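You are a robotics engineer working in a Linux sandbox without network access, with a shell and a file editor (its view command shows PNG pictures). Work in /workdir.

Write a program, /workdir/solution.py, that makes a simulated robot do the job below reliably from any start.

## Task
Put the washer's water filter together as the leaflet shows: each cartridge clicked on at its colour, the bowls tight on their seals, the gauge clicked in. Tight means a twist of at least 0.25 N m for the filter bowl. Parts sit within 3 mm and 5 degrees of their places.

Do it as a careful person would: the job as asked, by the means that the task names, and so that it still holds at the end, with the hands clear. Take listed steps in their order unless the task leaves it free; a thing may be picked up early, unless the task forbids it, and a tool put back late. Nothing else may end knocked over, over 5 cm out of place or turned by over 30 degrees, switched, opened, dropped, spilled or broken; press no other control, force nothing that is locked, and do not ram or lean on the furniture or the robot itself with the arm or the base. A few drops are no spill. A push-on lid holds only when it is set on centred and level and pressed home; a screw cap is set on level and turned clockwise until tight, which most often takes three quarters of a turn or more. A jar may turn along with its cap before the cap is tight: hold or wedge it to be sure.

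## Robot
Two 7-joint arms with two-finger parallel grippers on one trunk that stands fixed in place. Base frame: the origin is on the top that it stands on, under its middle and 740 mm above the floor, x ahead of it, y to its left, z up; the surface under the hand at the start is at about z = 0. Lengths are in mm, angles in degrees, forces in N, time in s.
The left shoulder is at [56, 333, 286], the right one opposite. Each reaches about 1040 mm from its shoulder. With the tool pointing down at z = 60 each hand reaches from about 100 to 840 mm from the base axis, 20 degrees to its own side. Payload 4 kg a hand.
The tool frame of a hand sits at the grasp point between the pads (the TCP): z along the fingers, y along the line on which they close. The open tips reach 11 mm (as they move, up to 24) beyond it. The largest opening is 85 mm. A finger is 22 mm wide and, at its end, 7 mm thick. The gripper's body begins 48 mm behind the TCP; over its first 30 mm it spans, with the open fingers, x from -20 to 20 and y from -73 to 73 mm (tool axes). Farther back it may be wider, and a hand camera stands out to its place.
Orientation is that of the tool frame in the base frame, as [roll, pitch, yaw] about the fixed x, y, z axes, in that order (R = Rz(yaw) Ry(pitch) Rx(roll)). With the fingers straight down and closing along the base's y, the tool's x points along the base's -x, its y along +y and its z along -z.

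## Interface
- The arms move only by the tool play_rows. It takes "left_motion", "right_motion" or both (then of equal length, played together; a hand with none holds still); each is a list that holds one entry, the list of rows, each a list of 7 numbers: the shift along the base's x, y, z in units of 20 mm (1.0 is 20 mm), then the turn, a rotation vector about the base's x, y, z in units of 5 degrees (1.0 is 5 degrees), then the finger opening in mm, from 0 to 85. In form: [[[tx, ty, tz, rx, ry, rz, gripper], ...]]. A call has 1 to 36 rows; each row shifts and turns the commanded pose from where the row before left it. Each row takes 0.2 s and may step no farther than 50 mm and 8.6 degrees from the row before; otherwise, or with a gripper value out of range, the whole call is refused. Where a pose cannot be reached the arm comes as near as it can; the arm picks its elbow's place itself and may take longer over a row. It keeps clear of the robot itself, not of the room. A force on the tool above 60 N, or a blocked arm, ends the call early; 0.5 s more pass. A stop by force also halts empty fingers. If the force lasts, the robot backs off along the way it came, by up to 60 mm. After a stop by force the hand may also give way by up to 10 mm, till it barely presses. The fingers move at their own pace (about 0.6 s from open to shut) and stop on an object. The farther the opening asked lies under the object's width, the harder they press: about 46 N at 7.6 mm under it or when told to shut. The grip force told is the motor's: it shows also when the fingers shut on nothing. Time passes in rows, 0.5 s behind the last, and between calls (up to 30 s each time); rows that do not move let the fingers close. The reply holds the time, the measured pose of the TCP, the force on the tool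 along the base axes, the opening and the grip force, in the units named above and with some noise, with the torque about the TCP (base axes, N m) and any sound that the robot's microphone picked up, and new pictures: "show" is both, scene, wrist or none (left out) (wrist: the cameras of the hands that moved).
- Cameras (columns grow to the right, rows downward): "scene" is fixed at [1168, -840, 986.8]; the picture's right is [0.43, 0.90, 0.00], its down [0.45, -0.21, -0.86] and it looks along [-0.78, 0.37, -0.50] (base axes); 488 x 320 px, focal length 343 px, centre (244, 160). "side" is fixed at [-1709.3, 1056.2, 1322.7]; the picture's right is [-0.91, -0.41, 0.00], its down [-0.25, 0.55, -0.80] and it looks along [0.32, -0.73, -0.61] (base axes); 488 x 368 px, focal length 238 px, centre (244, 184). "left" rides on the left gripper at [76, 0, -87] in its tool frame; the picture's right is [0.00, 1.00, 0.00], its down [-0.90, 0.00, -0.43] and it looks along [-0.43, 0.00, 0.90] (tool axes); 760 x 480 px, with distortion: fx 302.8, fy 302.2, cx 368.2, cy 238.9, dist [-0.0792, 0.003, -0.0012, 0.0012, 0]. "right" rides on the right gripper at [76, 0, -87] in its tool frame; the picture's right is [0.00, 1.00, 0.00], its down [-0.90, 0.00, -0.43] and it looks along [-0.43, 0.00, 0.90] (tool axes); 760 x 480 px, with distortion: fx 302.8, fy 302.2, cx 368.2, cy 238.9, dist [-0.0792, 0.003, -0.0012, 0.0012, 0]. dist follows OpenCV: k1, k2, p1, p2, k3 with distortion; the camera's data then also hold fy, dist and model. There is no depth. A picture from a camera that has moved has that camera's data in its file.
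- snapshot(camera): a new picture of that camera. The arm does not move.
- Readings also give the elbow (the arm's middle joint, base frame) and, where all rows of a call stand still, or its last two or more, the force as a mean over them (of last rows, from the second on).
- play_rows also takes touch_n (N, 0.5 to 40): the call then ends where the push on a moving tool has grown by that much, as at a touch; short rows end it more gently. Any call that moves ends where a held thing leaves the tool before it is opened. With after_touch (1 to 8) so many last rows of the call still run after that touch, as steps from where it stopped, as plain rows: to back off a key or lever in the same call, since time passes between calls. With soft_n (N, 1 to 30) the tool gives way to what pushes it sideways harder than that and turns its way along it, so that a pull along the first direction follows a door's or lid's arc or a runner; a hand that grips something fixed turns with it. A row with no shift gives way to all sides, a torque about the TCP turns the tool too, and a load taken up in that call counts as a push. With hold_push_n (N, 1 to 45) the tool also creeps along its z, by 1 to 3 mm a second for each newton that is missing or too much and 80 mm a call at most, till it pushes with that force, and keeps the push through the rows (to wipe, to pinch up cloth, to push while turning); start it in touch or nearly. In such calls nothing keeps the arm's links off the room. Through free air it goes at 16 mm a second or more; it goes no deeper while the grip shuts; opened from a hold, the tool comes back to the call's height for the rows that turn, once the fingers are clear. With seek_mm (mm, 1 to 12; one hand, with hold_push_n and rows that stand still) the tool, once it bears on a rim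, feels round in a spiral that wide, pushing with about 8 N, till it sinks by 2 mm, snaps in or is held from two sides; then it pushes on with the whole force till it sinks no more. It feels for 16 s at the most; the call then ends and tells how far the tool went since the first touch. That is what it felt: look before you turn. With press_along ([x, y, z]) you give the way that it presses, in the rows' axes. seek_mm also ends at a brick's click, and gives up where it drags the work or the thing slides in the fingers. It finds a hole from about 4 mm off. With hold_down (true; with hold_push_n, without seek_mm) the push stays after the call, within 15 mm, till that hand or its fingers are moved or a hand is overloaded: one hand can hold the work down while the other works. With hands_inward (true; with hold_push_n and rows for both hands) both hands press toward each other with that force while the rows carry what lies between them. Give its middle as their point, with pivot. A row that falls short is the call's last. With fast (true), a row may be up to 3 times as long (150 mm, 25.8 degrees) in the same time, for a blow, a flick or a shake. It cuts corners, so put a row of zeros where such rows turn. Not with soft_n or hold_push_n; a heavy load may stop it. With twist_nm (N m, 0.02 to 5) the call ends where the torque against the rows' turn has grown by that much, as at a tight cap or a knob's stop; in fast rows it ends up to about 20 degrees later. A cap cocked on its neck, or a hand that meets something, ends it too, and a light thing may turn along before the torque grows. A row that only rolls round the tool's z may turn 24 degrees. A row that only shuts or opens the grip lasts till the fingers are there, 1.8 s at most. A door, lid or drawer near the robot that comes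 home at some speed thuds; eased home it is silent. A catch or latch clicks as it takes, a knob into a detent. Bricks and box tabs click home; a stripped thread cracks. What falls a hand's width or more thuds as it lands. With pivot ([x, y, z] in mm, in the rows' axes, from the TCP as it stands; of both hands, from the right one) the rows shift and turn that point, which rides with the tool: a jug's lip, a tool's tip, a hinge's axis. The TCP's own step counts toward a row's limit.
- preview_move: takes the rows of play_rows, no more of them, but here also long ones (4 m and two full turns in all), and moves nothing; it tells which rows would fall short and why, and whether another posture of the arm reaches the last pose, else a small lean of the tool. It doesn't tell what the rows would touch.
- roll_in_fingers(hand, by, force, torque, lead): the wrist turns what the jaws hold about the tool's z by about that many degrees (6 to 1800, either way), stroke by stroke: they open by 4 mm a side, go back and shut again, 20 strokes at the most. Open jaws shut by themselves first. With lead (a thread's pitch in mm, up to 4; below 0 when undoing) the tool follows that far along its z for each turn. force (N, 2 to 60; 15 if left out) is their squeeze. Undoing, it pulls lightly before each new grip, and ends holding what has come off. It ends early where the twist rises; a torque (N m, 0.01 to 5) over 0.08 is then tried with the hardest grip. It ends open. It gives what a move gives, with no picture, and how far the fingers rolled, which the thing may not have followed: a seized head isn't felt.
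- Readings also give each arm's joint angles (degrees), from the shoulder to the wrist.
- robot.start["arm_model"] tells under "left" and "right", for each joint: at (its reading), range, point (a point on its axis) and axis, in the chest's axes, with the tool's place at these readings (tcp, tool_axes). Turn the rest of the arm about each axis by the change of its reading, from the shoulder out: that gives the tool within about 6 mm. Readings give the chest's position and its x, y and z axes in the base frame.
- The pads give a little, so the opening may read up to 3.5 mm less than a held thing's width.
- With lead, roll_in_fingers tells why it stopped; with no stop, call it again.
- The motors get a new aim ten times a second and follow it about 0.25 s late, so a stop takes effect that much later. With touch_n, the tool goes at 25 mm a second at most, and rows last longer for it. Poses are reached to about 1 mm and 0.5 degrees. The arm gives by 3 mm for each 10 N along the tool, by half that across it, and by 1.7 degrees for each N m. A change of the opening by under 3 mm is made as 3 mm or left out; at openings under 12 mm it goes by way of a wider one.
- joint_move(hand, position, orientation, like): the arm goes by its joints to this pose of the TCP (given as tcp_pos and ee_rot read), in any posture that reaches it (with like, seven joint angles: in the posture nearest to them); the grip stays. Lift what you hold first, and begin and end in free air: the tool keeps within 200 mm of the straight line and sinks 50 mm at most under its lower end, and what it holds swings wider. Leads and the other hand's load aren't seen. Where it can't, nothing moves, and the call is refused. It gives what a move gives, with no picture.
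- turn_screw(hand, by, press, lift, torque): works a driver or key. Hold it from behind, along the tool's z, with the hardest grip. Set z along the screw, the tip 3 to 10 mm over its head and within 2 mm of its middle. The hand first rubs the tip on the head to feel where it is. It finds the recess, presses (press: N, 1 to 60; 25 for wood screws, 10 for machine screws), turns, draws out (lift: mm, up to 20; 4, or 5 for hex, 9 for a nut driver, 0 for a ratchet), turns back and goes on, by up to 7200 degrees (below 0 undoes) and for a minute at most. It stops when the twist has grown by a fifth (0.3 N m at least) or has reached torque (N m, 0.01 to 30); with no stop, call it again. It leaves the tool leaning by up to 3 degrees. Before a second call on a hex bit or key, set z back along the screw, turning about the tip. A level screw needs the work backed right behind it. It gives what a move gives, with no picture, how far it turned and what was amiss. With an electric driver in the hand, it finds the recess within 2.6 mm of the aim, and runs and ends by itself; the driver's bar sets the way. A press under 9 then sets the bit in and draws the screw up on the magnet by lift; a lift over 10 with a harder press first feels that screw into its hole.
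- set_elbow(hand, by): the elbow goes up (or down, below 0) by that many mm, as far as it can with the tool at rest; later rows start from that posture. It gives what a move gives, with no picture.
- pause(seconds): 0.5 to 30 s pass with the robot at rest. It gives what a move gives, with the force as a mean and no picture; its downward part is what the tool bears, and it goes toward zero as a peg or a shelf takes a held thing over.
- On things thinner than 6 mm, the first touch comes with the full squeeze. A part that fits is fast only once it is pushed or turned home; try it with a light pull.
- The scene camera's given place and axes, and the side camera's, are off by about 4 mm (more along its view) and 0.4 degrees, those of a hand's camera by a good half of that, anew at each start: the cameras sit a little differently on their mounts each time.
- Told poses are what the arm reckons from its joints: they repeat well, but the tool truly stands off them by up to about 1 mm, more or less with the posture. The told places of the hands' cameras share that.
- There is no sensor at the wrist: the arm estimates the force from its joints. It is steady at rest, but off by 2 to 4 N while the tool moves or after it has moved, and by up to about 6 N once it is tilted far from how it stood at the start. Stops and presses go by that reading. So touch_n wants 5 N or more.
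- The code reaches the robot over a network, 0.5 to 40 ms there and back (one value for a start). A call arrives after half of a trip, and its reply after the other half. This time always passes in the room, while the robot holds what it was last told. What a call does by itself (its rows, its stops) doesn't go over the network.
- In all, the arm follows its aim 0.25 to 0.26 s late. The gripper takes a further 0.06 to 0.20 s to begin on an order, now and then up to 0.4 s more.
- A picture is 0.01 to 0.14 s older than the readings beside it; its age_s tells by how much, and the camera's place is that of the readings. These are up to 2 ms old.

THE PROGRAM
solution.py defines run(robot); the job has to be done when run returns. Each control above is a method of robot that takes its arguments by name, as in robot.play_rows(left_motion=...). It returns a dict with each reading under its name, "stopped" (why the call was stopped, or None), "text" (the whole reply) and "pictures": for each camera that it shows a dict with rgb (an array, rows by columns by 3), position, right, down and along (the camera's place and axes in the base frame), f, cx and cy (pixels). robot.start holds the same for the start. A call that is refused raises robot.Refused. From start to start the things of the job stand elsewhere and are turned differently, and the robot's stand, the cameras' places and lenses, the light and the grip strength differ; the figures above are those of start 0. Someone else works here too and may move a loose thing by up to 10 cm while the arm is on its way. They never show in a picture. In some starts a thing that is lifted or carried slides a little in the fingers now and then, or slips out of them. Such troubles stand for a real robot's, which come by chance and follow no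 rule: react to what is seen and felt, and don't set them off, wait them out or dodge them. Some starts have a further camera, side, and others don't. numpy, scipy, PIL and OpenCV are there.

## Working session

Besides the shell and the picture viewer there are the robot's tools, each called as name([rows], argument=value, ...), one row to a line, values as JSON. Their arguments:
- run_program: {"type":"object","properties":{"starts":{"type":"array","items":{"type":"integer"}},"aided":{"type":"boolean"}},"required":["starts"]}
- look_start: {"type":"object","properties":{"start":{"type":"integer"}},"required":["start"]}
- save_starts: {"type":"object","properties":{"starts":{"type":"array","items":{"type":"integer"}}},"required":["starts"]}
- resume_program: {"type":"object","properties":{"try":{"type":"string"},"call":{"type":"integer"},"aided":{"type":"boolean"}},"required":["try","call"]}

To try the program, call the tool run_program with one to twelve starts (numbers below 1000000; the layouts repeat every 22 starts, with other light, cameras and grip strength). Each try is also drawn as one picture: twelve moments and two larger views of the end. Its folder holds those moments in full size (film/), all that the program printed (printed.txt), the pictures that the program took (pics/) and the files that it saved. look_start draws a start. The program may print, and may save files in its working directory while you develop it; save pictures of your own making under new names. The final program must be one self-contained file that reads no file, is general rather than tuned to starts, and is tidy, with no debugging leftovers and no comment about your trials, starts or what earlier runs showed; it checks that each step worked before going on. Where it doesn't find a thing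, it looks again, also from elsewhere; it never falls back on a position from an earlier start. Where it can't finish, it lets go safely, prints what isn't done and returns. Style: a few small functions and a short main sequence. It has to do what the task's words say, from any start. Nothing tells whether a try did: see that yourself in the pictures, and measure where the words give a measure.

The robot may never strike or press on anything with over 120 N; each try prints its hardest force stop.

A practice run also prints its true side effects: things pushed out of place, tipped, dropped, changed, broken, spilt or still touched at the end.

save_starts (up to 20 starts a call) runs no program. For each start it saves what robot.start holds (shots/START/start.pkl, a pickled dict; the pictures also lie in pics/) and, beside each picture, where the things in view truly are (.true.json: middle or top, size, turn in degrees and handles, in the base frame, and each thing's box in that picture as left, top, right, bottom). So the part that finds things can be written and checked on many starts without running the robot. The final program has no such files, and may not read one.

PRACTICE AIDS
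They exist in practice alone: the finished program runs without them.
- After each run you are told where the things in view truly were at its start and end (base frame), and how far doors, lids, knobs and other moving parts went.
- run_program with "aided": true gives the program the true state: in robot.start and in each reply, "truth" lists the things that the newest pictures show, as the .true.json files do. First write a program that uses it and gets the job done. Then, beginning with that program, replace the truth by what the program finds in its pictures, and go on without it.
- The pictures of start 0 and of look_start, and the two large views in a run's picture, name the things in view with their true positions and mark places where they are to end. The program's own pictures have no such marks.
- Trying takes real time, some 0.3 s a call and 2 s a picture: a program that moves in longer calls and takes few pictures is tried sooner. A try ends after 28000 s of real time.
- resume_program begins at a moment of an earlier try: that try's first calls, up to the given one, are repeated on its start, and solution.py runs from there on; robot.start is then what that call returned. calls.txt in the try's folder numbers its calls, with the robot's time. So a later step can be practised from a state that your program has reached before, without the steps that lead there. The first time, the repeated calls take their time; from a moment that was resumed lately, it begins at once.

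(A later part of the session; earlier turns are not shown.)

```bash
cd /workdir && cat src/j_main.py
```

```text
# ---------------------------------------------------------------- handling the parts

def pick_up(scene, part, way):
    arm, seen = scene.go(way), part
    place, tool = (way.place - part.centre) @ part.axes, part.axes.T @ way.tool
    for height in (60, 50):
        seen = fit(seen, [arm.view()], (5, 5, 1e-3, 1e-3, 1e-3, 6 if abs(part.axis[2]) < 0.9 else 1e-3))
        if seen.match < 0.35 or norm(seen.centre - part.centre) > 12:
            raise Setback(f"the {part.kind} is not where it was")
        arm.settle(seen.at(place) + height * arm.up, seen.axes @ tool, within=1)
    short = arm.lower(seen.at(place), touch=5 if part.kind == "ring" else 7)
    if short > (3.5 if part.kind == "ring" else 10):
        raise Setback(f"something is in the way to the {part.kind}")
    if arm.stopped:
        arm.move(arm.place + 0.8 * UP)
    arm.grip(0)
    width = 6 if part.kind == "ring" else 2 * SIZES[part.kind][int(way.opening == 85)]
    if abs(arm.width - width) > 3.8:
        raise Setback(f"the fingers missed the {part.kind}")
    arm.hold(seen)
    if part.kind != "ring":
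        arm.held = between_pads(arm.held)
    scene.loose.remove(part)
    arm.rise()
    measure_held(arm, arm.view())


def between_pads(held):
    """The pads centre a rigid part and square it up."""
    axis = held.axis * (Y if abs(held.axis[1]) > 0.7 else X + UP)
    return replace(held, centre=held.centre * (X + UP), axes=frame_about(unit(axis)))


def measure_held(arm, view):
    """A ring shifts as it is pinched. Other parts stay as they were taken unless the picture shows that they slid."""
    ring = arm.held.kind == "ring"
    spread = np.array((3, 2, 3, 6, 6, 6) if ring else (4, 0.6, 4, 0.5, 6, 0.5))
    still = 0 if ring else fit(arm.part, [view], spread / 12, arm.tool, reaches=(2, 1.5, 1.5)).match
    slid = fit(arm.part, [view], spread, arm.tool)
    if slid.match < 0.6:
        slid = refine(slid, [view], 2 * spread, 12, arm.tool)
    if slid.match > max(0.4, still + 0.15):
        arm.hold(slid)


def lined_up(scene, arm, step):
    """The tool's pose that holds the part upright just above its seat."""
    axis = arm.part.axis
    tool = from_rotvec(unit(np.cross(axis, UP)) * angle_between(axis, UP)) @ arm.tool
    place = entry_pose(scene, step).centre - tool @ arm.held.centre
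    if step.kind == "ring":
        inner_finger = finger_balls(14)[finger_balls(14)[:, 1] * arm.held.centre[1] > 0]
        place[2] += max(ENTRY["ring"] - lowest_point(place, tool, inner_finger), 0)
    return place, tool


def bring_to_entry(scene, arm, step):
    for height in (15, 0):
        view = arm.view()
        measure_held(arm, view)
        scene.measure_head([view], arm.part)
        place, tool = lined_up(scene, arm, step)
        arm.settle(np.r_[place[:2], max(arm.place[2], place[2] + height)], tool)
        if arm.lower(place + height * UP) > 8:
            raise Setback(f"something is in the way of the {step.kind}")


def feel_in(arm, step):
    """Let the held part feel its way onto its seat; tells whether it went on."""
    arm.stay(3, hold_push_n=PUSH[step.kind], seek_mm=5, press_along=[0, 0, -1])
    step.clicked = "snap" in arm.text
    return arm.part.foot[2] < ENTRY[step.kind] - SINK[step.kind] / 2 + 1


def set_on(scene, arm, step):
    opening = 14 if step.kind == "ring" else arm.width + 10
    scene.go(cheapest(mounts(scene, [arm], step, held_grasp(arm, opening)).values(), f"bring the {step.kind} to the head"))
    for _ in range(2):
        bring_to_entry(scene, arm, step)
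        step.placed = step.kind == "ring" or feel_in(arm, step)
        if step.placed:
            arm.let_go(opening)
        arm.rise()
        if step.placed:
            return
    raise Setback(f"the {step.kind} did not go on")


def put_down(scene, arm, poses):
    """Put the held part down in the first of the poses that the arm can reach."""
    opening = min(arm.width + 10, 85)
    for pose in poses:
        for way in put_downs(scene, [arm], arm.held, pose, held_grasp(arm, opening)).values():
            scene.go(way)
            arm.settle(way.place + 40 * arm.up, way.tool, within=3)
            set_down(scene, arm, way.place - 4 * UP)
            return
    raise Setback(f"there is no room to put the {arm.held.kind} down")


def set_down(scene, arm, place):
    arm.lower(place)
    scene.loose.append(arm.part)
    arm.let_go(arm.width + 10)
    arm.rise()


def ways_down(scene, place, opening, step):
    """Ways to bring an upright hand down to a place at a step's seat, one for each turn of the wrist."""
    places = np.tile(place, (len(SPINS), 1, 1))
    return find_ways(scene.arms, places, (SPINS @ DOWN)[:, None], [opening] * len(SPINS), scene.solids(step, give=4))


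def ways_onto(scene, step, height, opening):
    return ways_down(scene, scene.head.at(step.spot) + height * UP, opening, step)


def centre_over(scene, way, step, height):
    """Bring the open or shut fingers to just above a height over a seat; gives that place."""
    arm = scene.go(way)
    scene.measure_head([arm.view()])
    place = scene.head.at(step.spot) + height * UP
    arm.settle(place + 40 * UP, way.tool, within=1)
    return place


def feel_top(scene, step):
    """Lower shut fingertips onto a part; gives the arm and the height that its tool has when the part is home."""
    height = SEAT_HEIGHT[step.kind] + SIZES[step.kind][1] + tip_reach(0)
    way = cheapest(ways_onto(scene, step, height, 0).values(), f"touch the {step.kind}")
    way.arm.lower(centre_over(scene, way, step, height) - 6 * UP)
    step.placed = -4 < way.arm.place[2] - height < 14
    if not step.placed:
        raise Setback(f"the {step.kind} is not on its seat")
    return way.arm, height


def press_home(scene, step):
    """Push a cartridge or the gauge down till it clicks, or with more than any click takes."""
    arm, height = feel_top(scene, step)
    arm.stay(8, hold_push_n=45)
    if not step.clicked and "snap" not in arm.text:
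        arm.move(arm.place - 4 * UP, step=0.5)
    home = arm.place[2] < height + 2.5
    arm.rise()
    if not home:
        raise Setback(f"the {step.kind} did not click home")


def free_roll(scene, step, way, sign):
    """How far the tool can roll from a way's pose, anticlockwise (1) or clockwise (-1) as seen from above."""
    arm, solids = way.arm, way.arm.foreign(scene.solids(step, give=4))
    joints = arm.chain.follow(way.hover, way.place, way.tool)[0]
    for angle in range(0, 135, 15):
        joints, miss = arm.chain.follow(joints, way.place, turn(UP, sign * (angle + 15)) @ way.tool)
        if miss > 1 or arm.chain.slack(joints) < 12 or arm.chain.clearance(joints, solids, hand_balls(way.opening)) < 4:
            return angle
    return 135


def screw_tight(scene, step):
    """Turn a bowl clockwise, stroke by stroke, with a grip that slips before the thread comes to harm."""
    height = SEAT_HEIGHT["bowl"] + SIZES["bowl"][1] + 5
    ways = sorted(ways_onto(scene, step, height, 66).values(), key=lambda way: way.cost + abs(way.hover[6]) / 8)[:8]
    rolls = {way: (free_roll(scene, step, way, 1), free_roll(scene, step, way, -1)) for way in ways}
    for way in ways:
        way.cost -= sum(rolls[way]) / 4
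    way = cheapest(ways, "turn the bowl")
    arm, back, stroke = way.arm, rolls[way][0], sum(rolls[way])
    place, squeeze = centre_over(scene, way, step, height), 3.5
    if arm.lower(place) > 5:
        raise Setback("something is in the way to the bowl")
    start = turn(UP, back) @ way.tool
    for _ in range(1700 // max(stroke, 60) + 3):
        arm.roll(back, 22)
        arm.settle(place, start)
        arm.grip(2 * SIZES["bowl"][0] - squeeze)
        if arm.width < arm.opening + 1.5:
            step.placed = False
            raise Setback("the bowl is not on its seat")
        arm.roll(-stroke, 12, hold_push_n=8, twist_nm=0.35)
        held_up, twist = arm.stopped or arm.place[2] > place[2] - stroke / 360, twist_at_rest(arm)
        if twist > 0.38:
            break
        squeeze += 1.5 * bool(held_up)
        place[2] = max(min(arm.place[2], place[2]), height - 9)
        back = (rotvec(start @ arm.tool.T)[2] + 20) % 360 - 20
    arm.rise()
    arm, height = feel_top(scene, step)
    home = arm.place[2] < height + 2.5
    arm.rise()
    if twist <= 0.38 or not home:
        raise Setback("the bowl did not come tight on its seal")


def twist_at_rest(arm):
    """Turn on by a little, let go, and give the twist that the bowl stood."""
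    arm.roll(-5, 1.7)
    arm.stay()
    loaded = arm.torque[2]
    arm.grip(66)
    arm.stay()
    return loaded - arm.torque[2]


def look_at_ring(scene, step):
    """Look down on a neck; gives the directions in which a ring shows on its top, and those around its foot."""
    view = scene.go(cheapest(ways_onto(scene, step, SPIGOT_TOP + 30, 14).values(), "look at the ring")).view()
    scene.measure_head([view])
    top, foot = (view.look_up(view.tones, scene.head.at(step.spot) + tube(radius, [height], 36)) @ RED
                 for radius, height in ((20.5, NECK_TOP), (26, BLOCK_TOP + 3)))
    return [spokes(36)[redness > top.min() + 0.3] for redness in (top, foot)]


def nudge_ring(scene, step, low_side):
    """Push the low side of a ring that hangs on its neck towards the neck, so that the high side slips off."""
    place = scene.head.at(step.spot) + 45 * low_side + (BLOCK_TOP + 1.5 + tip_reach(0)) * UP
    way = cheapest(ways_down(scene, place, 0, step).values(), "nudge the ring")
    arm = scene.go(way)
    arm.settle(place + 15 * UP, way.tool)
    if arm.lower(place, touch=5) < 3:
        arm.move(place - 14 * low_side, step=1, touch_n=5)
        arm.move(arm.place + 4 * low_side)
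    arm.rise()


def seat_ring(scene, step):
    for _ in range(4):
        on_top, around = look_at_ring(scene, step)
        if len(on_top) < 2:
            break
        nudge_ring(scene, step, -unit(on_top.mean(0)))
    step.placed = len(on_top) < 2 and len(around) > 10
    if not step.placed:
        raise Setback("the ring is not on its seat")


# ---------------------------------------------------------------- the job

def fit_next_part(scene):
    step = next((step for step in scene.open_steps() if step.placed), None)
    if step is None:
        if scene.open_steps()[0].kind in CARTRIDGES:
            find_holes(scene)
        part, way, step = choose(scene)
        pick_up(scene, part, way)
        if isinstance(step, Thing):
            return put_down(scene, way.arm, chain([step], resting_poses(scene, part)))
        set_on(scene, way.arm, step)
    {"ring": seat_ring, "bowl": screw_tight}.get(step.kind, press_home)(scene, step)
    step.done = True


def clear_hands(scene):
    """After a setback: let go of what is fixed, go up, and put down what is still held."""
    for arm in scene.arms:
        if not arm.held and arm.squeeze > 5 and arm.width > 2:
            arm.let_go(arm.width + 10)
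        arm.rise()
        if arm.held:
            put_down(scene, arm, resting_poses(scene, arm.held))


def withdraw(scene):
    for arm in scene.arms:
        with suppress(Setback):
            clear_hands(scene)
        with suppress(Setback):
            if arm.held:
                set_down(scene, arm, arm.place - arm.part.lowest * UP)
            if not arm.parked:
                scene.park(arm)


def assemble(scene):
    clear_hands(scene)
    scene.survey()
    for _ in range(20):
        if not scene.open_steps():
            return
        fit_next_part(scene)
    raise Setback("the parts have only been moved about")


def run(robot):
    scene = Scene(robot)
    for _ in range(12):
        try:
            assemble(scene)
            break
        except Exception as setback:
            print("Setback:", setback)
            if scene.last_way:
                scene.last_way.arm.misses.append(scene.last_way)
    withdraw(scene)
    missing = [step.kind for phase in scene.phases for step in phase if not step.done] if scene.phases else ["everything"]
    print("Not done: " + ", ".join(missing) if missing else "The filter is assembled.")
```

```bash
cd /workdir && cat src/a_head.py src/b_shapes.py src/c_views.py
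```

```text
"""Assemble the water filter: seals, cartridges, bowls and gauge, in the leaflet's order.

Lengths are in mm and angles in degrees, all in the robot's base frame unless said otherwise.
"""
from contextlib import suppress
from copy import copy
from dataclasses import dataclass, replace
from itertools import chain, product

import cv2
import numpy as np
from scipy import ndimage
from scipy.sparse.csgraph import dijkstra
from scipy.spatial.distance import cdist
from scipy.spatial.transform import Rotation

X, Y, UP = np.eye(3)


class Setback(Exception):
    """A step did not work; the scene has to be looked at again."""


# ---------------------------------------------------------------- geometry

def norm(v):
    return np.linalg.norm(v, axis=-1)


def unit(v):
    v = np.asarray(v, float)
    return v / np.maximum(norm(v), 1e-9)[..., None]


def dot(a, b):
    return np.einsum("...i,...i", a, b)


def apply(turns, v):
    return np.einsum("...ij,...j->...i", turns, v)


def flipped(turns):
    return np.swapaxes(turns, -1, -2)


def turn(axis, degrees):
    """Rotation matrices about one axis, for any array of angles."""
    cross = np.cross(np.eye(3), axis)
    angle = np.radians(degrees)[..., None, None]
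    return np.eye(3) + np.sin(angle) * cross + (1 - np.cos(angle)) * (cross @ cross)


def rotvec(turns):
    return Rotation.from_matrix(turns.reshape(-1, 3, 3)).as_rotvec(degrees=True).reshape(turns.shape[:-1])


def from_rotvec(v):
    return Rotation.from_rotvec(v, degrees=True).as_matrix()


def frame(z, y):
    """Frames with the given z axis and a y axis as near to the given one as can be."""
    z, y = np.broadcast_arrays(unit(z), y)
    x = unit(np.cross(y, z))
    return np.stack([x, np.cross(z, x), z], -1)


def frame_about(z):
    return frame(z, Y if abs(z[1]) < 0.8 else X)


def heading(degrees):
    return turn(UP, degrees) @ X


def angle_between(a, b):
    return np.degrees(np.arccos(np.clip(dot(unit(a), unit(b)), -1, 1)))


@dataclass
class Box:
    centre: np.ndarray
    axes: np.ndarray
    half: tuple

    def distance(self, points):
        out = np.abs((points - self.centre) @ self.axes) - self.half
        return norm(np.maximum(out, 0)) + np.minimum(out.max(-1), 0)


@dataclass
class Cylinder:
    centre: np.ndarray
    axis: np.ndarray
    radius: float
    half: float

    def distance(self, points):
        offset = points - self.centre
        along = offset @ self.axis
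        side = np.sqrt(np.maximum(dot(offset, offset) - along ** 2, 0)) - self.radius
        end = np.abs(along) - self.half
        return np.hypot(np.maximum(side, 0), np.maximum(end, 0)) + np.minimum(np.maximum(side, end), 0)


@dataclass
class Rod:
    start: np.ndarray
    end: np.ndarray
    radius: float

    def distance(self, points):
        span, offset = self.end - self.start, points - self.start
        share = np.clip(offset @ span / (span @ span), 0, 1)
        return norm(offset - share[..., None] * span) - self.radius


def clearance(points, radii, solids):
    """Least gap between a set of balls (last but one axis) and the solids or the table."""
    gap = points[..., 2]
    for solid in solids:
        gap = np.minimum(gap, solid.distance(points))
    return (gap - radii).min(-1)


# ---------------------------------------------------------------- the things, each in its own frame
# A part's z axis points up when it is fitted. The head's origin lies on the table under its middle neck.

CARTRIDGES = ("sediment", "carbon", "resin")
SIZES = {"ring": (27.5, 2), "bowl": (27, 45), "gauge": (19, 16.5), **dict.fromkeys(CARTRIDGES, (16, 39))}
NECKS = np.array([[-85.0, 0, 0], [0, 0, 0], [85, 0, 0]])
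PORT = np.array([-42.5, -75, 0])
LABEL = np.array([0, -40, 36.0])
BLOCK_TOP, NECK_TOP, SPIGOT_TOP, PORT_TOP, RAIL_TOP = 36, 52, 60, 24, 17
PAGE = turn(Y, -60)

# Weights on log RGB that make a material brighter than what is around it; ANY takes every contrast.
RED, YELLOW, BLUE, LIGHT, ANY = np.array([[1, -1.6, 0.6], [0.3, 0.7, -1], [-1, 0, 1], [0.6, 0.3, 0.1], [0, 0, 0]])


@dataclass(eq=False)
class Thing:
    kind: str
    centre: np.ndarray
    axes: np.ndarray
    match: float = 0
    directed: bool = False

    @property
    def axis(self):
        return self.axes[:, 2]

    @property
    def foot(self):
        """The middle of the end that goes onto the head."""
        return self.centre - SIZES[self.kind][1] * self.axis

    @property
    def lowest(self):
        radius, half = SIZES[self.kind]
        rims = [(4.8, -half), (radius, 1), (radius, 16)] if self.kind == "gauge" else [(radius, -half), (radius, half)]
        return self.centre[2] + min(along * self.axis[2] - out * norm(self.axis[:2]) for out, along in rims)

    def at(self, points):
        return self.centre + points @ self.axes.T

    def moved(self, shift, swing):
        return replace(self, centre=self.centre + shift, axes=from_rotvec(swing) @ self.axes)

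    def reversed(self):
        return replace(self, axes=self.axes * [1, -1, -1])

    def box(self, centre, half):
        return Box(self.at(np.array(centre, float)), self.axes, half)

    def solid(self, give=0):
        return Cylinder(self.centre, self.axis, *np.subtract(SIZES[self.kind], give))

    def balls(self):
        radius, half = SIZES[self.kind]
        if self.kind == "ring":
            return np.c_[self.at(25 * spokes(12)), np.full(12, 6)]
        return np.c_[self.at(np.linspace(-1, 1, 4)[:, None] * (half - radius / 2) * UP), np.full(4, radius + 3)]


def spokes(count):
    return heading(np.arange(count) * 360 / count)


def lattice(xs, ys, zs):
    return np.array(list(product(xs, ys, zs)), float)


def edge(points, outward, along, tone, keep=slice(None)):
    """Rows of point, outward direction, tangent and tone that describe a visible edge."""
    return np.hstack(np.broadcast_arrays(points, outward, along, tone))[keep]


def circle(centre, radius, tone, count=24, keep=slice(None)):
    out = spokes(count)
    return edge(centre + radius * out, out, np.cross(UP, out), tone, keep)


def rectangle(centre, half_x, half_y, tone, spacing=12):
    sides = []
    for out, along, reach, span in ((X, Y, half_x, half_y), (Y, X, half_y, half_x)):
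        steps = np.linspace(-0.85, 0.85, max(int(2 * span / spacing), 2))[:, None] * span * along
        sides += [edge(centre + sign * reach * out + steps, sign * out, along, tone) for sign in (1, -1)]
    return np.vstack(sides)


def silhouette(eye, radius, low, high, tone, ends):
    """The outline of a cylinder about the z axis as seen from the eye; ends tells how far each rim is rounded."""
    edges, out, away = [np.empty((0, 12))], spokes(28), np.hypot(*eye[:2])
    if away > radius:
        heights = np.linspace(low + 2 + ends.get(-1, 0), high - 2 - ends.get(1, 0), int((high - low) / 6) + 2)[:, None] * UP
        for side in heading(np.degrees(np.arctan2(eye[1], eye[0]) + np.arccos(radius / away) * np.array([1, -1]))):
            edges.append(edge(radius * side + heights, side, UP, tone))
    for end, fillet in ends.items():
        core = (radius - fillet) * out + ((high if end > 0 else low) - end * fillet) * UP
        side = unit(np.cross(np.cross(UP, out), eye - core))
        side *= np.sign(dot(side, out))[:, None]
        edges.append(edge(core + fillet * side, side, np.cross(UP, out), tone, end * side[:, 2] > 0))
    return np.vstack(edges)


def head_outline(eye):
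    edges = [circle(PORT + PORT_TOP * UP, 5.8, -LIGHT, 12), rectangle(np.array([0, -29.5, 3]), 135, 70, ANY, 20)]
    edges[1] = edges[1][edges[1][:, 1] < -75]
    block = rectangle(np.array([0, -8.0, BLOCK_TOP]), 120, 41, BLUE, 16)
    edges.append(block[(dot(eye - block[:, :3], block[:, 3:6]) < 0) & (block[:, 1] < -20)])
    for neck in NECKS:
        far = spokes(20) @ unit((eye - neck) * [1, 1, 0]) < -0.1
        edges += [rectangle(neck + LABEL, 26, 6, -BLUE, 8), circle(neck + 51 * UP, 22.7, LIGHT, 20, far),
                  circle(neck + 51 * UP, 19, -LIGHT, 20)]
    return np.vstack(edges)


def outline(kind, eye):
    """The edges by which a thing is measured, as seen from the eye."""
    if kind == "head":
        return head_outline(eye)
    if kind == "leaflet":
        page = rectangle(np.array([152.0, 0, 0]), 146, 209, ANY, 12)
        return (page[page[:, 0] < 150].reshape(-1, 4, 3) @ PAGE.T * [[1], [1], [1], [0]]).reshape(-1, 12)
    if kind == "ring":
        out = spokes(32)
        across = unit(np.cross(np.cross(UP, out), eye - 25.5 * out))
        return np.vstack([edge(25.5 * out + 2 * side, side, np.cross(UP, out), RED) for side in (across, -across)])
    if kind == "bowl":
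        return np.vstack([silhouette(eye, 27.3, -45, -29.5, BLUE, {-1: 0, 1: 0}), silhouette(eye, 26.5, -29, 45, -LIGHT, {1: 5.5})])
    if kind == "gauge":
        dial = circle(16.5 * UP, 17.3, LIGHT, keep=slice(24 * (eye[2] > 0.2 * norm(eye))))
        stem = silhouette(eye, 4.8, -16.5, -3, YELLOW, {-1: 0})
        return np.vstack([silhouette(eye, 19.3, 1, 16, ANY, {-1: 0, 1: 1}), dial, stem[:len(stem) * (eye[2] < 0.4 * norm(eye))]])
    return silhouette(eye, 16.3, -38.7, 38.7, {"sediment": ANY, "carbon": -LIGHT, "resin": YELLOW}[kind], {-1: 1.5, 1: 1.5})


def head_solids(head):
    necks = [Cylinder(head.at(neck), UP, radius, top) for neck in NECKS for radius, top in ((22.7, NECK_TOP), (6, SPIGOT_TOP))]
    return necks + [head.box((0, -8, 0), (120, 41, BLOCK_TOP)), head.box((0, -29.5, 0), (135, 70, 4)),
                    head.box((0, 0, 0), (138, 11, 30)), head.box(PORT, (11, 11, PORT_TOP))]


def leaflet_solids(leaflet):
    page = Box(leaflet.at(PAGE @ [150, 0, -20]), leaflet.axes @ PAGE, (155, 216, 20))
    return [page, leaflet.box((142, 0, 70), (57, 216, 70))]


def span(low, high):
    return Box(np.add(low, high) / 2, np.eye(3), np.subtract(high, low) / 2)


def ironing_solids(table_side):
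    """The ironing board and its iron, which stand just beyond the table's left side."""
    return [span((-800, table_side + 8, -100), (370, 1100, 140)), span((40, table_side + 55, 0), (245, 1100, 295))]


# ---------------------------------------------------------------- measuring in pictures

class View:
    """A picture of a hand camera. mount is that camera's error (shift and turn), shared by its pictures."""

    def __init__(self, picture, mount, hand):
        self.lens, self.mount = picture, mount
        u, _, v = np.linalg.svd([picture["right"], picture["down"], picture["along"]])
        self.told_axes = (u @ v).T
        self.tones = np.log(cv2.GaussianBlur(np.float32(picture["rgb"]), (0, 0), 0.7) + 4)
        self.clear = np.zeros(self.tones.shape[:2], np.float32)
        self.clear[3:-3, 3:-3] = 1
        self.clear = self.without(hand).clear

    def without(self, balls):
        """The same view with all that these balls hide left out."""
        view, shell = copy(self), unit(lattice(*[(-2, -1, 1, 2)] * 3))
        view.clear = self.clear.copy()
        for ball in balls:
            points = ball[:3] + ball[3] * shell
            if (unit(points - self.eye) @ self.axes[:, 2] > 0.25).all():
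                cv2.fillConvexPoly(view.clear, cv2.convexHull(np.int32(self.project(points))), 0)
        return view

    @property
    def eye(self):
        return self.lens["position"] + self.told_axes @ self.mount[:3]

    @property
    def axes(self):
        return self.told_axes @ from_rotvec(self.mount[3:])

    def project(self, points):
        lens, local = self.lens, (points - self.eye.astype(points.dtype)) @ self.axes.astype(points.dtype)
        x, y = (np.clip(local[..., i] / np.maximum(local[..., 2], 1), -1.9, 1.9) for i in (0, 1))
        k1, k2, p1, p2, k3 = map(float, lens.get("dist", np.zeros(5)))
        r = x * x + y * y
        gain = 1 + r * (k1 + r * (k2 + r * k3))
        u = lens["f"] * (x * gain + 2 * p1 * x * y + p2 * (r + 2 * x * x)) + lens["cx"]
        v = lens.get("fy", lens["f"]) * (y * gain + p1 * (r + 2 * y * y) + 2 * p2 * x * y) + lens["cy"]
        return np.stack([np.where(local[..., 2] > 1, u, -99), v], -1)

    def look_up(self, image, points):
        return sample(image, self.project(points))


def sample(image, pixels, method=cv2.INTER_LINEAR):
    grid = np.float32(pixels).reshape(len(pixels), -1, 2)
    return cv2.remap(image, grid, None, method).reshape(pixels.shape[:-1] + image.shape[2:])


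def trace(thing, view, reach):
    """Follow a thing's outline in a picture, up to reach mm to either side.

    Gives the points in view, how each moves across its edge (pixels per mm), how far off its edge
    was found (pixels) and how distinct that is (0 to 1).
    """
    edges = outline(thing.kind, (view.eye - thing.centre) @ thing.axes)
    points, outward, along = thing.at(edges[:, :3]), edges[:, 3:6] @ thing.axes.T, edges[:, 6:9] @ thing.axes.T
    pixels = view.project(points)
    rates = (view.project(points[:, None] + 0.1 * np.eye(3)) - pixels[:, None]) / 0.1
    normal = unit(apply(flipped(rates), along)[:, ::-1] * [1, -1])
    normal *= np.sign(dot(apply(rates, normal), outward))[:, None]
    steps = np.linspace(-1, 1, 33)
    offsets = steps * np.maximum(reach * view.lens["f"] / norm(points - view.eye), 2.5)[:, None]
    inner, outer = (sample(view.tones, pixels[:, None] + (offsets + side)[..., None] * normal[:, None], cv2.INTER_CUBIC)
                    for side in (-0.8, 0.8))
    tones = edges[:, None, 9:]
    contrast = np.where(tones.any(-1), dot(inner - outer, tones), 0.6 * norm(inner - outer))
    contrast *= sample(view.clear, pixels[:, None] + offsets[..., None] * normal[:, None])
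    best = (np.sqrt(np.maximum(contrast, 0)) * np.exp(-steps ** 2 / 2)).argmax(1)
    rows, seen = np.arange(len(best)), sample(view.clear, pixels) > 0.99
    distinct = np.clip(contrast[rows, best] / 0.06 - 0.3, 0, 1)
    return points[seen], apply(rates, normal)[seen], offsets[rows, best][seen], distinct[seen]


def leverage(points, rates, pivot):
    return np.c_[rates, np.radians(np.cross(points - pivot, rates))]


def robust_step(rates, misses, weights, scale, spread, so_far):
    """Least squares that discounts outliers and keeps so_far plus the step within its spread."""
    stiffness, step = 1 / np.square(spread), np.zeros(len(so_far))
    for _ in range(6):
        trust = rates.T * weights / (1 + ((misses - rates @ step) / scale) ** 2)
        step = np.linalg.solve(trust @ rates + np.diag(stiffness), trust @ misses - stiffness * so_far)
    return step


FREE, FLAT = (10, 10, 10, 10, 10, 10), (10, 10, 1e-3, 1e-3, 1e-3, 10)


def fit(thing, views, spread=FREE, basis=np.eye(3), reaches=(6, 5, 4, 3, 2, 2, 1.5)):
    """Move a thing till its outline lies on the edges in the pictures; its match tells how much of it does."""
    moved, basis = np.zeros(6), np.kron(np.eye(2), basis)
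    for reach in reaches:
        points, rates, misses, distinct = map(np.concatenate, zip(*(trace(thing, view, reach) for view in views)))
        scale = np.maximum(0.3 * reach * norm(rates), 0.6)
        step = robust_step(leverage(points, rates, thing.centre) @ basis, misses, distinct, scale, spread, moved)
        thing, moved = thing.moved(*(basis @ step).reshape(2, 3)), moved + step
    hits = distinct * (np.abs(misses) < np.maximum(norm(rates), 1))
    return replace(thing, match=hits.sum() / max(len(hits), 24))


def calibrate(head, views, mounts):
    """Find the head's pose together with the errors of the cameras' mounts, which are corrected in place."""
    spread = np.r_[FLAT, np.tile([2, 2, 4, 0.3, 0.3, 0.3], len(mounts))]
    for mount in mounts:
        mount[:] = 0
    for reach in (7, 6, 5, 4, 3, 2, 2, 1.5, 1.5):
        rows = []
        for view in views:
            points, rates, misses, distinct = trace(head, view, reach)
            own = -leverage(points, rates, view.eye) @ np.kron(np.eye(2), view.axes)
            rows.append(np.c_[leverage(points, rates, head.centre),
                              np.hstack([own * (mount is view.mount) for mount in mounts]), misses, distinct])
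        rows = np.vstack(rows)
        step = robust_step(rows[:, :-2], *rows[:, -2:].T, 0.35 * reach, spread, np.r_[np.zeros(6), np.ravel(mounts)])
        head = head.moved(step[:3], step[3:6])
        for mount, change in zip(mounts, step[6:].reshape(-1, 6)):
            mount += change
    return fit(head, views, FLAT, reaches=(1.5,))
```

```bash
cd /workdir && cat src/d_search.py src/e_arm.py
```

```text
# ---------------------------------------------------------------- finding things

CELL = 4
CORNER, CELLS = np.array([20.0, -760, 0]), (170, 356, 32)
CUES = ("red", "yellow", "wood", "dark", "white", "blue", "tint", "edges")


def ramp(value, low, high):
    return np.clip((value - low) / (high - low), 0, 1)


def table_tone(views):
    """The table's colour in one camera's pictures; all other colours are judged against it."""
    spots = lattice(range(100, 450, 10), range(-500, 450, 10), [0])
    tones = np.vstack([view.look_up(view.tones, spots)[view.look_up(view.clear, spots) == 1] for view in views])
    return np.median(tones - tones[:, 1:2], 0) + np.median(tones[:, 1])


def cue_maps(view, table):
    tones = view.tones - table
    light = tones[..., 1]
    warm, cool = tones[..., 0] - light, tones[..., 2] - light
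    colour = np.hypot(warm - 0.05, cool)
    bright = cv2.morphologyEx(tones[..., 0] - 2 * np.maximum(colour - 0.1, 0), cv2.MORPH_TOPHAT, np.ones((71, 71)))
    tint = cv2.morphologyEx(tones[..., 0], cv2.MORPH_BLACKHAT, np.ones((101, 101)))
    slope = np.hypot(*np.gradient(light))
    return np.dstack([ramp(tones @ RED, 0.15, 0.45), ramp(tones @ YELLOW, 0.45, 0.75), ramp(warm - cool, 0.2, 0.4),
                      ramp(-light - 1.5 * colour, 0.3, 0.65),
                      ramp(bright, 0.05, 0.3) * ramp(colour, 0.25, 0.12) * ramp(light, -0.1, 0.2),
                      ramp(tones @ BLUE, 0.2, 0.5), ramp(tint, 0.1, 0.3), cv2.blur(ramp(slope, 0.015, 0.05), (3, 3))])


def cell_points():
    return np.float32(CORNER + CELL * np.moveaxis(np.indices(CELLS, np.float32), 0, -1))


def cue_volumes(views):
    """For each cue and each cell of the room above the table: in what share of the pictures it shows there."""
    points, total = cell_points(), np.zeros(CELLS + (len(CUES) + 1,), np.float32)
    for view in views:
        table = table_tone([other for other in views if other.mount is view.mount])
        maps = np.float32(np.dstack([cue_maps(view, table), np.ones_like(view.clear)]) * view.clear[..., None])
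        total += view.look_up(maps, points)
    return {cue: total[..., i] / np.maximum(total[..., -1], 3) for i, cue in enumerate(CUES)}


def tube(radius, heights, count=8):
    return np.vstack([radius * spokes(count) + height * UP for height in heights])


def lying(step):
    return frame(heading(np.arange(0, 360, step)), UP)


def patterns(kind):
    """How a thing shows in the volumes: its stances, their heights and (cue, weight, points) terms."""
    upright = np.eye(3)[None]
    if kind == "head":
        body = np.vstack([lattice((-116, -42, 42, 116), (-28, -12, 12, 27), [36]), NECKS + [0, -28, 36]])
        rest = np.vstack([lattice((-128, 128), (-40, 25), [36]), lattice(range(-100, 101, 40), (-58, 46), [36]),
                          NECKS + LABEL + 14 * X, NECKS + LABEL - 14 * X])
        return [(turn(UP, np.arange(0, 360, 3)), (0, 0), [("blue", 1, body), ("blue", -1, rest),
                                                          ("wood", 0.2, PORT + tube(7, [22], 4))])]
    if kind == "leaflet":
        page, beside = (lattice((6, 30, 60, 90), ys, [0]) @ PAGE.T for ys in ((-190, -150, 150, 190), (-260, -230, 230, 260)))
        return [(turn(UP, np.arange(-36, 37, 2)), (0, 0),
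                 [("edges", 1, outline(kind, UP)[::2, :3]), ("edges", -0.5, lattice([-12], range(-200, 201, 50), [0])),
                  ("edges", 0.5, page), ("edges", -1, beside)])]
    if kind == "ring":
        tilted = frame(UP + np.vstack([[0, 0, 0], 0.35 * spokes(6), 0.9 * spokes(8)]), Y)
        return [(tilted, (0, 60), [("red", 1, tube(25.5, [0], 16)), ("red", -0.5, tube(14, [0])), ("red", -0.5, tube(36, [0]))])]
    if kind == "gauge":
        leaning = frame(UP + 1.3 * spokes(12), UP)
        dial = [("white", 1, tube(10, [15])), ("white", -1, tube(26, [15], 12))]
        stem = [("yellow", 1, tube(2, (-12, -6, 0), 3)), ("yellow", -1, tube(14, (-10, 9))), ("tint", 0.3, tube(13, [9]))]
        return [(np.vstack([upright, leaning]), (12, 60), dial), (upright * [1, -1, -1], (16, 28), stem),
                *((stances, (16, 56), stem) for stances in np.split(lying(15), 8))]
    cue, (radius, half) = {"sediment": "white", "carbon": "dark", "resin": "yellow", "bowl": "tint"}[kind], SIZES[kind]
    along = np.linspace(7 - half, half - 7, 5)
    flanks = np.vstack([lattice((-radius - 9, radius + 9), [0], along), lattice((-8, 8), [0], (-half - 11, half + 11))])
    body = [(cue, 1, lattice((7 - radius, radius - 7), [0], along)), (cue, -1, flanks)]
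    standing = (upright, (half, half + 50), [(cue, 1, tube(radius - 7, along[::2], 4)), (cue, -1, tube(radius + 10, along[::2], 6))])
    if kind != "bowl":
        return [standing, (lying(12)[:15], (radius, radius + 50), body)]
    collar = [("blue", 1, tube(26, [-38], 12)), ("blue", -0.5, tube(24, (-58, -18), 6))]
    return [standing] + [(lying(12), (24, 76), collar + [(cue, share * weight, points) for _, weight, points in body])
                         for share in (0.3, 1.5)]


def match_pattern(volumes, stances, heights, terms):
    """For each place on the table: the best score of the pattern, and its stance and height."""
    pad = int(max(norm(points).max() for _, _, points in terms) / CELL) + 2
    padded = {cue: np.pad(np.moveaxis(volumes[cue], 2, 0), pad, "edge") for cue, _, _ in terms}
    low, high = np.array(heights) // CELL

    def mean(volume, points):
        cells = np.int32(np.round(points / CELL)) + pad
        return sum(volume[z + low:z + high + 1, x:x + CELLS[0], y:y + CELLS[1]] for x, y, z in cells) / len(cells)

    best, chosen, level = np.zeros((3,) + CELLS[:2])
    for index, stance in enumerate(stances):
        score = sum(weight * mean(padded[cue], points @ stance.T) for cue, weight, points in terms)
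        better = score.max(0) > best
        best[better], chosen[better], level[better] = score[:, better].max(0), index, score[:, better].argmax(0) + low
    return best, np.int32(chosen), level


def candidates(kind, volumes, taken):
    """The likeliest poses of a thing outside of the taken solids; match holds the pattern's score."""
    found, count = [], 3 + (45 if kind in SIZES else 3) // len(patterns(kind))
    for stances, heights, terms in patterns(kind):
        best, chosen, level = match_pattern(volumes, stances, heights, terms)
        peaks = np.argwhere((best == ndimage.maximum_filter(best, 7)) & (best > 0.12))
        things = [Thing(kind, CORNER + CELL * np.array([x, y, level[x, y]]), stances[chosen[x, y]], best[x, y]) for x, y in peaks]
        things = [thing for thing in things if all(solid.distance(thing.centre) > 0 for solid in taken)]
        found += sorted(things, key=lambda thing: -thing.match)[:count]
    return found


def refine(thing, views, spread, tries, basis=np.eye(3)):
    """Fit again from nearby poses, as one fit may stop at the wrong edges."""
    rng = np.random.default_rng(0)
    for jolt in rng.normal(size=(tries, 6)) * spread * 0.6:
        other = fit(thing.moved(basis @ jolt[:3], basis @ jolt[3:]), views, spread, basis)
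        thing = max(thing, other, key=lambda one: one.match)
    return thing


def search(kind, views, volumes, count=1, taken=(), spread=FREE):
    """The best distinct finds of a kind, judged by their colours and their outline together."""
    def merit(score, thing):
        return thing.match + 0.2 * score + (min(thing.lowest + 4, 0) / 20 if kind in SIZES else 0)

    rough = [(guess.match, fit(guess, views, spread)) for guess in candidates(kind, volumes, taken)]
    rough = sorted(rough, key=lambda pair: -merit(*pair))[:3 * count + 1]
    fine, found = [(score, refine(thing, views, spread, 5)) for score, thing in rough], []
    for _, thing in sorted(fine, key=lambda pair: -merit(*pair)):
        if all(norm(thing.centre - other.centre) > 30 and norm(thing.foot - other.foot) > 25 for other in found):
            found.append(thing)
        if len(found) == count:
            break
    return found


def mean_tone(points, views):
    """The log RGB of a patch in each picture that shows all of it."""
    return np.array([view.look_up(view.tones, points).mean(0) for view in views if view.look_up(view.clear, points).min() == 1])


def label_order(head, views):
    """The kind of cartridge for each neck, by the colours of the labels: orange, white and black."""
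    patches = [head.at(neck + LABEL + lattice(range(-24, 25, 4), (-4, 0, 4), [0])) for neck in NECKS]
    tones = np.array([np.median(mean_tone(patch, views), 0) for patch in patches])
    orange = (tones @ YELLOW).argmax()
    white = np.where(np.arange(3) == orange, -np.inf, tones @ LIGHT).argmax()
    return ["resin" if i == orange else "sediment" if i == white else "carbon" for i in range(3)]


def hole_shade(cartridge, views):
    """How much darker the middle of the end that goes down is than its rim, or None where no picture tells."""
    shades = []
    for view in views:
        if angle_between(view.eye - cartridge.foot, -cartridge.axis) < 68:
            rim, middle = (mean_tone(cartridge.at(tube(radius, [-39], 12)), [view]) for radius in (11.5, 2.5))
            if len(rim) and len(middle):
                shades.append((rim - middle)[0] @ LIGHT)
    return np.median(shades) if shades else None


def table_sides(volumes):
    """Where the table ends on the right and on the left."""
    lines, ys = volumes["edges"][20:-20, :, 0].mean(0), CORNER[1] + CELL * np.arange(CELLS[1])
    return [ys[(lines * (side * ys > 420)).argmax()] for side in (-1, 1)]


def laundry(volumes, taken):
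    """The heap of blue cloth on the table, as the widest drum that fits into it."""
    spots = cell_points()[:, :, 5]
    cloth = (volumes["blue"][:, :, 5] > 0.4) & (clearance(spots[..., None, :] + 40 * UP, 0, taken) > 10)
    room = CELL * ndimage.distance_transform_edt(np.pad(ndimage.binary_closing(cloth, iterations=2), 1))[1:-1, 1:-1]
    widest = np.unravel_index(room.argmax(), room.shape)
    return [Cylinder(spots[widest] * [1, 1, 0], UP, room.max(), 90)] if room.max() > 55 else []


def clearings(volumes, taken):
    """Spots on the table with nothing but bare table around them."""
    busy = (volumes["edges"][:, :, 0] > 0.45) | (volumes["wood"][:, :, 2] > 0.4) | (volumes["blue"][:, :, 2] > 0.4)
    room, spots = CELL * ndimage.distance_transform_edt(~busy)[::8, ::8], cell_points()[::8, ::8, 0]
    return np.float64(spots[(room > 48) & (clearance(spots[..., None, :] + 99 * UP, 0, taken) > 70) & (spots[..., 0] < 560)])


# ---------------------------------------------------------------- the robot's body

CAMERA_AT = np.array([76.0, 0, -87])
MAST = [Cylinder(np.array([0.0, 0, 50]), UP, 62, 60), Box(np.array([-30.0, 0, 90]), np.eye(3), (90, 35, 30)),
        Rod(np.array([-30.0, 0, 100]), np.array([-115.0, 0, 900]), 30)]
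DRYING_RACK = Box(np.array([720.0, 340, 900]), np.eye(3), (490, 120, 240))
ROOM = np.array([[-260, -780, -100], [760, 780, 900]])


def tip_reach(opening):
    """How far the fingertips stand out beyond the TCP; they swing on an arc."""
    return np.sqrt(57.15 ** 2 - (opening / 2 - 5.2) ** 2) - 32.8


def finger_balls(opening):
    """Balls (x, y, z, radius in the tool frame) that fill the two fingers."""
    balls = [(x, 4, 4, 4) for x in (-7, 0, 7)]
    balls += [(x, out, depth, radius) for x in (-5, 5) for out, depth, radius in
              ((6, 11, 6), (7, 19, 7), (7, 28, 7), (9, 37, 9), (21, 47, 12), (8, 52, 12))]
    return np.array([(x, side * (opening / 2 + out), tip_reach(opening) - depth, radius)
                     for side in (-1, 1) for x, out, depth, radius in balls])


def body_balls(opening):
    """Balls that fill the gripper's linkage, its housing and its camera, with a margin."""
    balls = [(0, side * y, z, radius) for side in (-1, 1) for y, z, radius in
             ((34 + opening / 3, -50, 19), (52, -72, 21), (50, -90, 22), (22, -70, 23))]
    balls += [(x, y, -61, 13) for x in (-9, 9) for y in (-11, 11)]
    balls += [(0, 0, -102, 44), (0, 0, -140, 50), (-40, 0, -94, 22), (-40, 0, -114, 22),
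              (50, 0, -106, 18), (78, -12, -94, 24), (78, 12, -94, 24), (62, -25, -155, 27), (62, 25, -155, 27)]
    return np.array(balls, float)


def hand_balls(opening):
    return np.vstack([finger_balls(opening), body_balls(opening)])


def mask_balls(opening):
    """Balls that cover what the hand hides of its own camera's picture."""
    linkage = [(x, side * y, z, radius) for x in (-8, 8) for side in (-1, 1) for y, z, radius in
               ((25 + opening * 0.45, -45, 11), (42 + opening / 5, -58, 12), (54, -72, 14), (10 + opening / 3, -52, 12))]
    palm = [(x, y, z, 13) for x, z in ((8, -58), (20, -74)) for y in (-24, -8, 8, 24)]
    return np.vstack([finger_balls(opening) + [0, 0, 0, 2], linkage, palm])


def euler_zyz(turns, sign):
    middle = sign * np.arccos(np.clip(turns[..., 2, 2], -1, 1))
    first = np.arctan2(sign * turns[..., 1, 2], sign * turns[..., 0, 2])
    last = np.arctan2(sign * turns[..., 2, 1], -sign * turns[..., 2, 0])
    return np.degrees(np.stack([first, middle, last], -1))


class Chain:
    """Kinematics of one arm. Every method takes arrays of postures or poses."""

    def __init__(self, start, side):
        model, chest = start["arm_model"][side], np.array(start["chest axes"])
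        self.at, self.limits = np.array(model["at"]), np.array(model["range"])
        self.points = np.array(model["point"]) @ chest + start["chest position"]
        self.axes = unit(np.array(model["axis"]) @ chest)
        self.tcp, self.tool = read_pose(start, side)
        points, axes, tcp, tool = self.forward(np.zeros(7))
        self.base = frame(UP, axes[1])
        self.signs = np.sign([axes[j] @ self.base[:, 1 if j % 2 else 2] for j in range(7)])
        self.shoulder = np.r_[points[0, :2], points[1, 2]]
        self.upper, self.fore, self.hand = np.diff([points[1, 2], points[3, 2], points[5, 2], tcp[2]])
        self.flange = self.base.T @ tool
        self.column = Rod(self.shoulder * [1, 1, 0], self.shoulder, 55)

    def forward(self, joints):
        """Joint points, joint axes, TCP and tool frame."""
        total, shift, points, axes = np.eye(3), np.zeros(joints.shape[:-1] + (3,)), [], []
        for j in range(7):
            points.append(total @ self.points[j] + shift)
            total = total @ turn(self.axes[j], joints[..., j] - self.at[j])
            axes.append(total @ self.axes[j])
            shift = points[-1] - total @ self.points[j]
        return np.stack(points, -2), np.stack(axes, -2), total @ self.tcp + shift, total @ self.tool

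    def follow(self, joints, place, tool):
        """The least change of posture that reaches a pose, and how far it still falls short."""
        for step in range(5):
            points, axes, tcp, now = self.forward(joints)
            error = np.concatenate([(place - tcp) / 300, np.radians(rotvec(tool @ flipped(now)))], -1)
            if step == 4:
                return joints, 300 * norm(error)
            rates = np.concatenate([np.cross(axes, tcp[..., None, :] - points) / 300, axes], -1)
            pull = np.linalg.solve(flipped(rates) @ rates + 1e-4 * np.eye(6), error[..., None])
            joints = joints + np.clip(np.degrees(rates @ pull)[..., 0], -20, 20)

    def postures(self, places, tools, swivels=range(-80, 81, 20)):
        """Elbow-up postures that face the poses, as (index of the pose, joint angles)."""
        reach = (places - self.hand * tools[:, :, 2] - self.shoulder) @ self.base
        bend = (dot(reach, reach) - self.upper ** 2 - self.fore ** 2) / (2 * self.upper * self.fore)
        index = np.flatnonzero(np.abs(bend) < 0.99)
        bend, line = np.degrees(np.arccos(bend[index])), unit(reach[index])
        inner = self.upper * UP + self.fore * turn(Y, bend) @ UP
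        level = unit(np.cross(UP, line))
        found = []
        for swivel, lean in product(np.radians(swivels), (1, -1)):
            hinge = np.cos(swivel) * level + np.sin(swivel) * np.cross(line, level)
            upper = frame(line, hinge) @ flipped(frame(inner, Y))
            rest = flipped(self.base @ upper @ turn(Y, bend)) @ tools[index] @ self.flange.T
            found.append(np.c_[euler_zyz(upper, lean), bend, euler_zyz(rest, 1)] * self.signs)
        index, joints = np.tile(index, len(found)), np.vstack(found)
        keep = (self.slack(joints) > 0) & (np.abs(joints[:, 2]) < 110) & (joints[:, 1] > -25)
        return index[keep], joints[keep]

    def slack(self, joints):
        """Degrees left to the nearest joint limit; the stretched elbow counts as one."""
        room = np.minimum(joints - self.limits[:, 0], self.limits[:, 1] - joints)
        return np.minimum(room.min(-1), np.abs(joints[..., 3]) - 12)

    def rods(self, joints):
        points, _, tcp, tool = self.forward(joints)
        camera = tcp + tool @ CAMERA_AT
        return [self.column, Rod(points[1], points[3], 62),
                Rod(points[3], points[5], 58), Rod(points[5], tcp, 60), Rod(points[6], camera, 40)]

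    def balls(self, joints, on_tool):
        """Centres and radii of balls that fill the links, followed by those that ride on the tool."""
        points, _, tcp, tool = self.forward(joints)
        path = np.concatenate([points[..., [1, 3, 5], :], (tcp - 170 * tool[..., 2])[..., None, :]], -2)
        shares = np.linspace(0.2, 1, 5)[:, None]
        links = [path[..., [j], :] + shares * (path[..., [j + 1], :] - path[..., [j], :]) for j in range(3)]
        centres = np.concatenate(links + [tcp[..., None, :] + on_tool[:, :3] @ flipped(tool)], -2)
        return centres, np.r_[np.repeat([62, 56, 50], 5), on_tool[:, 3]]

    def freedom(self, centres, radii):
        """Least gap that these balls keep to the arm's own column and upper arm, and to the bounds of the room."""
        own = (self.column.distance(centres) - radii)[..., 6:].min(-1)
        upper = (norm(centres[..., 13:, None, :] - centres[..., None, :4, :]).min(-1) - radii[13:] - 50).min(-1)
        walls = (np.minimum(centres - ROOM[0], ROOM[1] - centres).min(-1) - radii).min(-1)
        return np.minimum(np.minimum(own, upper), walls)

    def clearance(self, joints, solids, on_tool):
        centres, radii = self.balls(joints, on_tool)
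        return np.minimum(clearance(centres, radii, solids), self.freedom(centres, radii))


def read_pose(reply, side):
    turned = Rotation.from_euler("xyz", reply[side + "_ee_rot"], degrees=True)
    return np.array(reply[side + "_tcp_pos"], float), turned.as_matrix()
```

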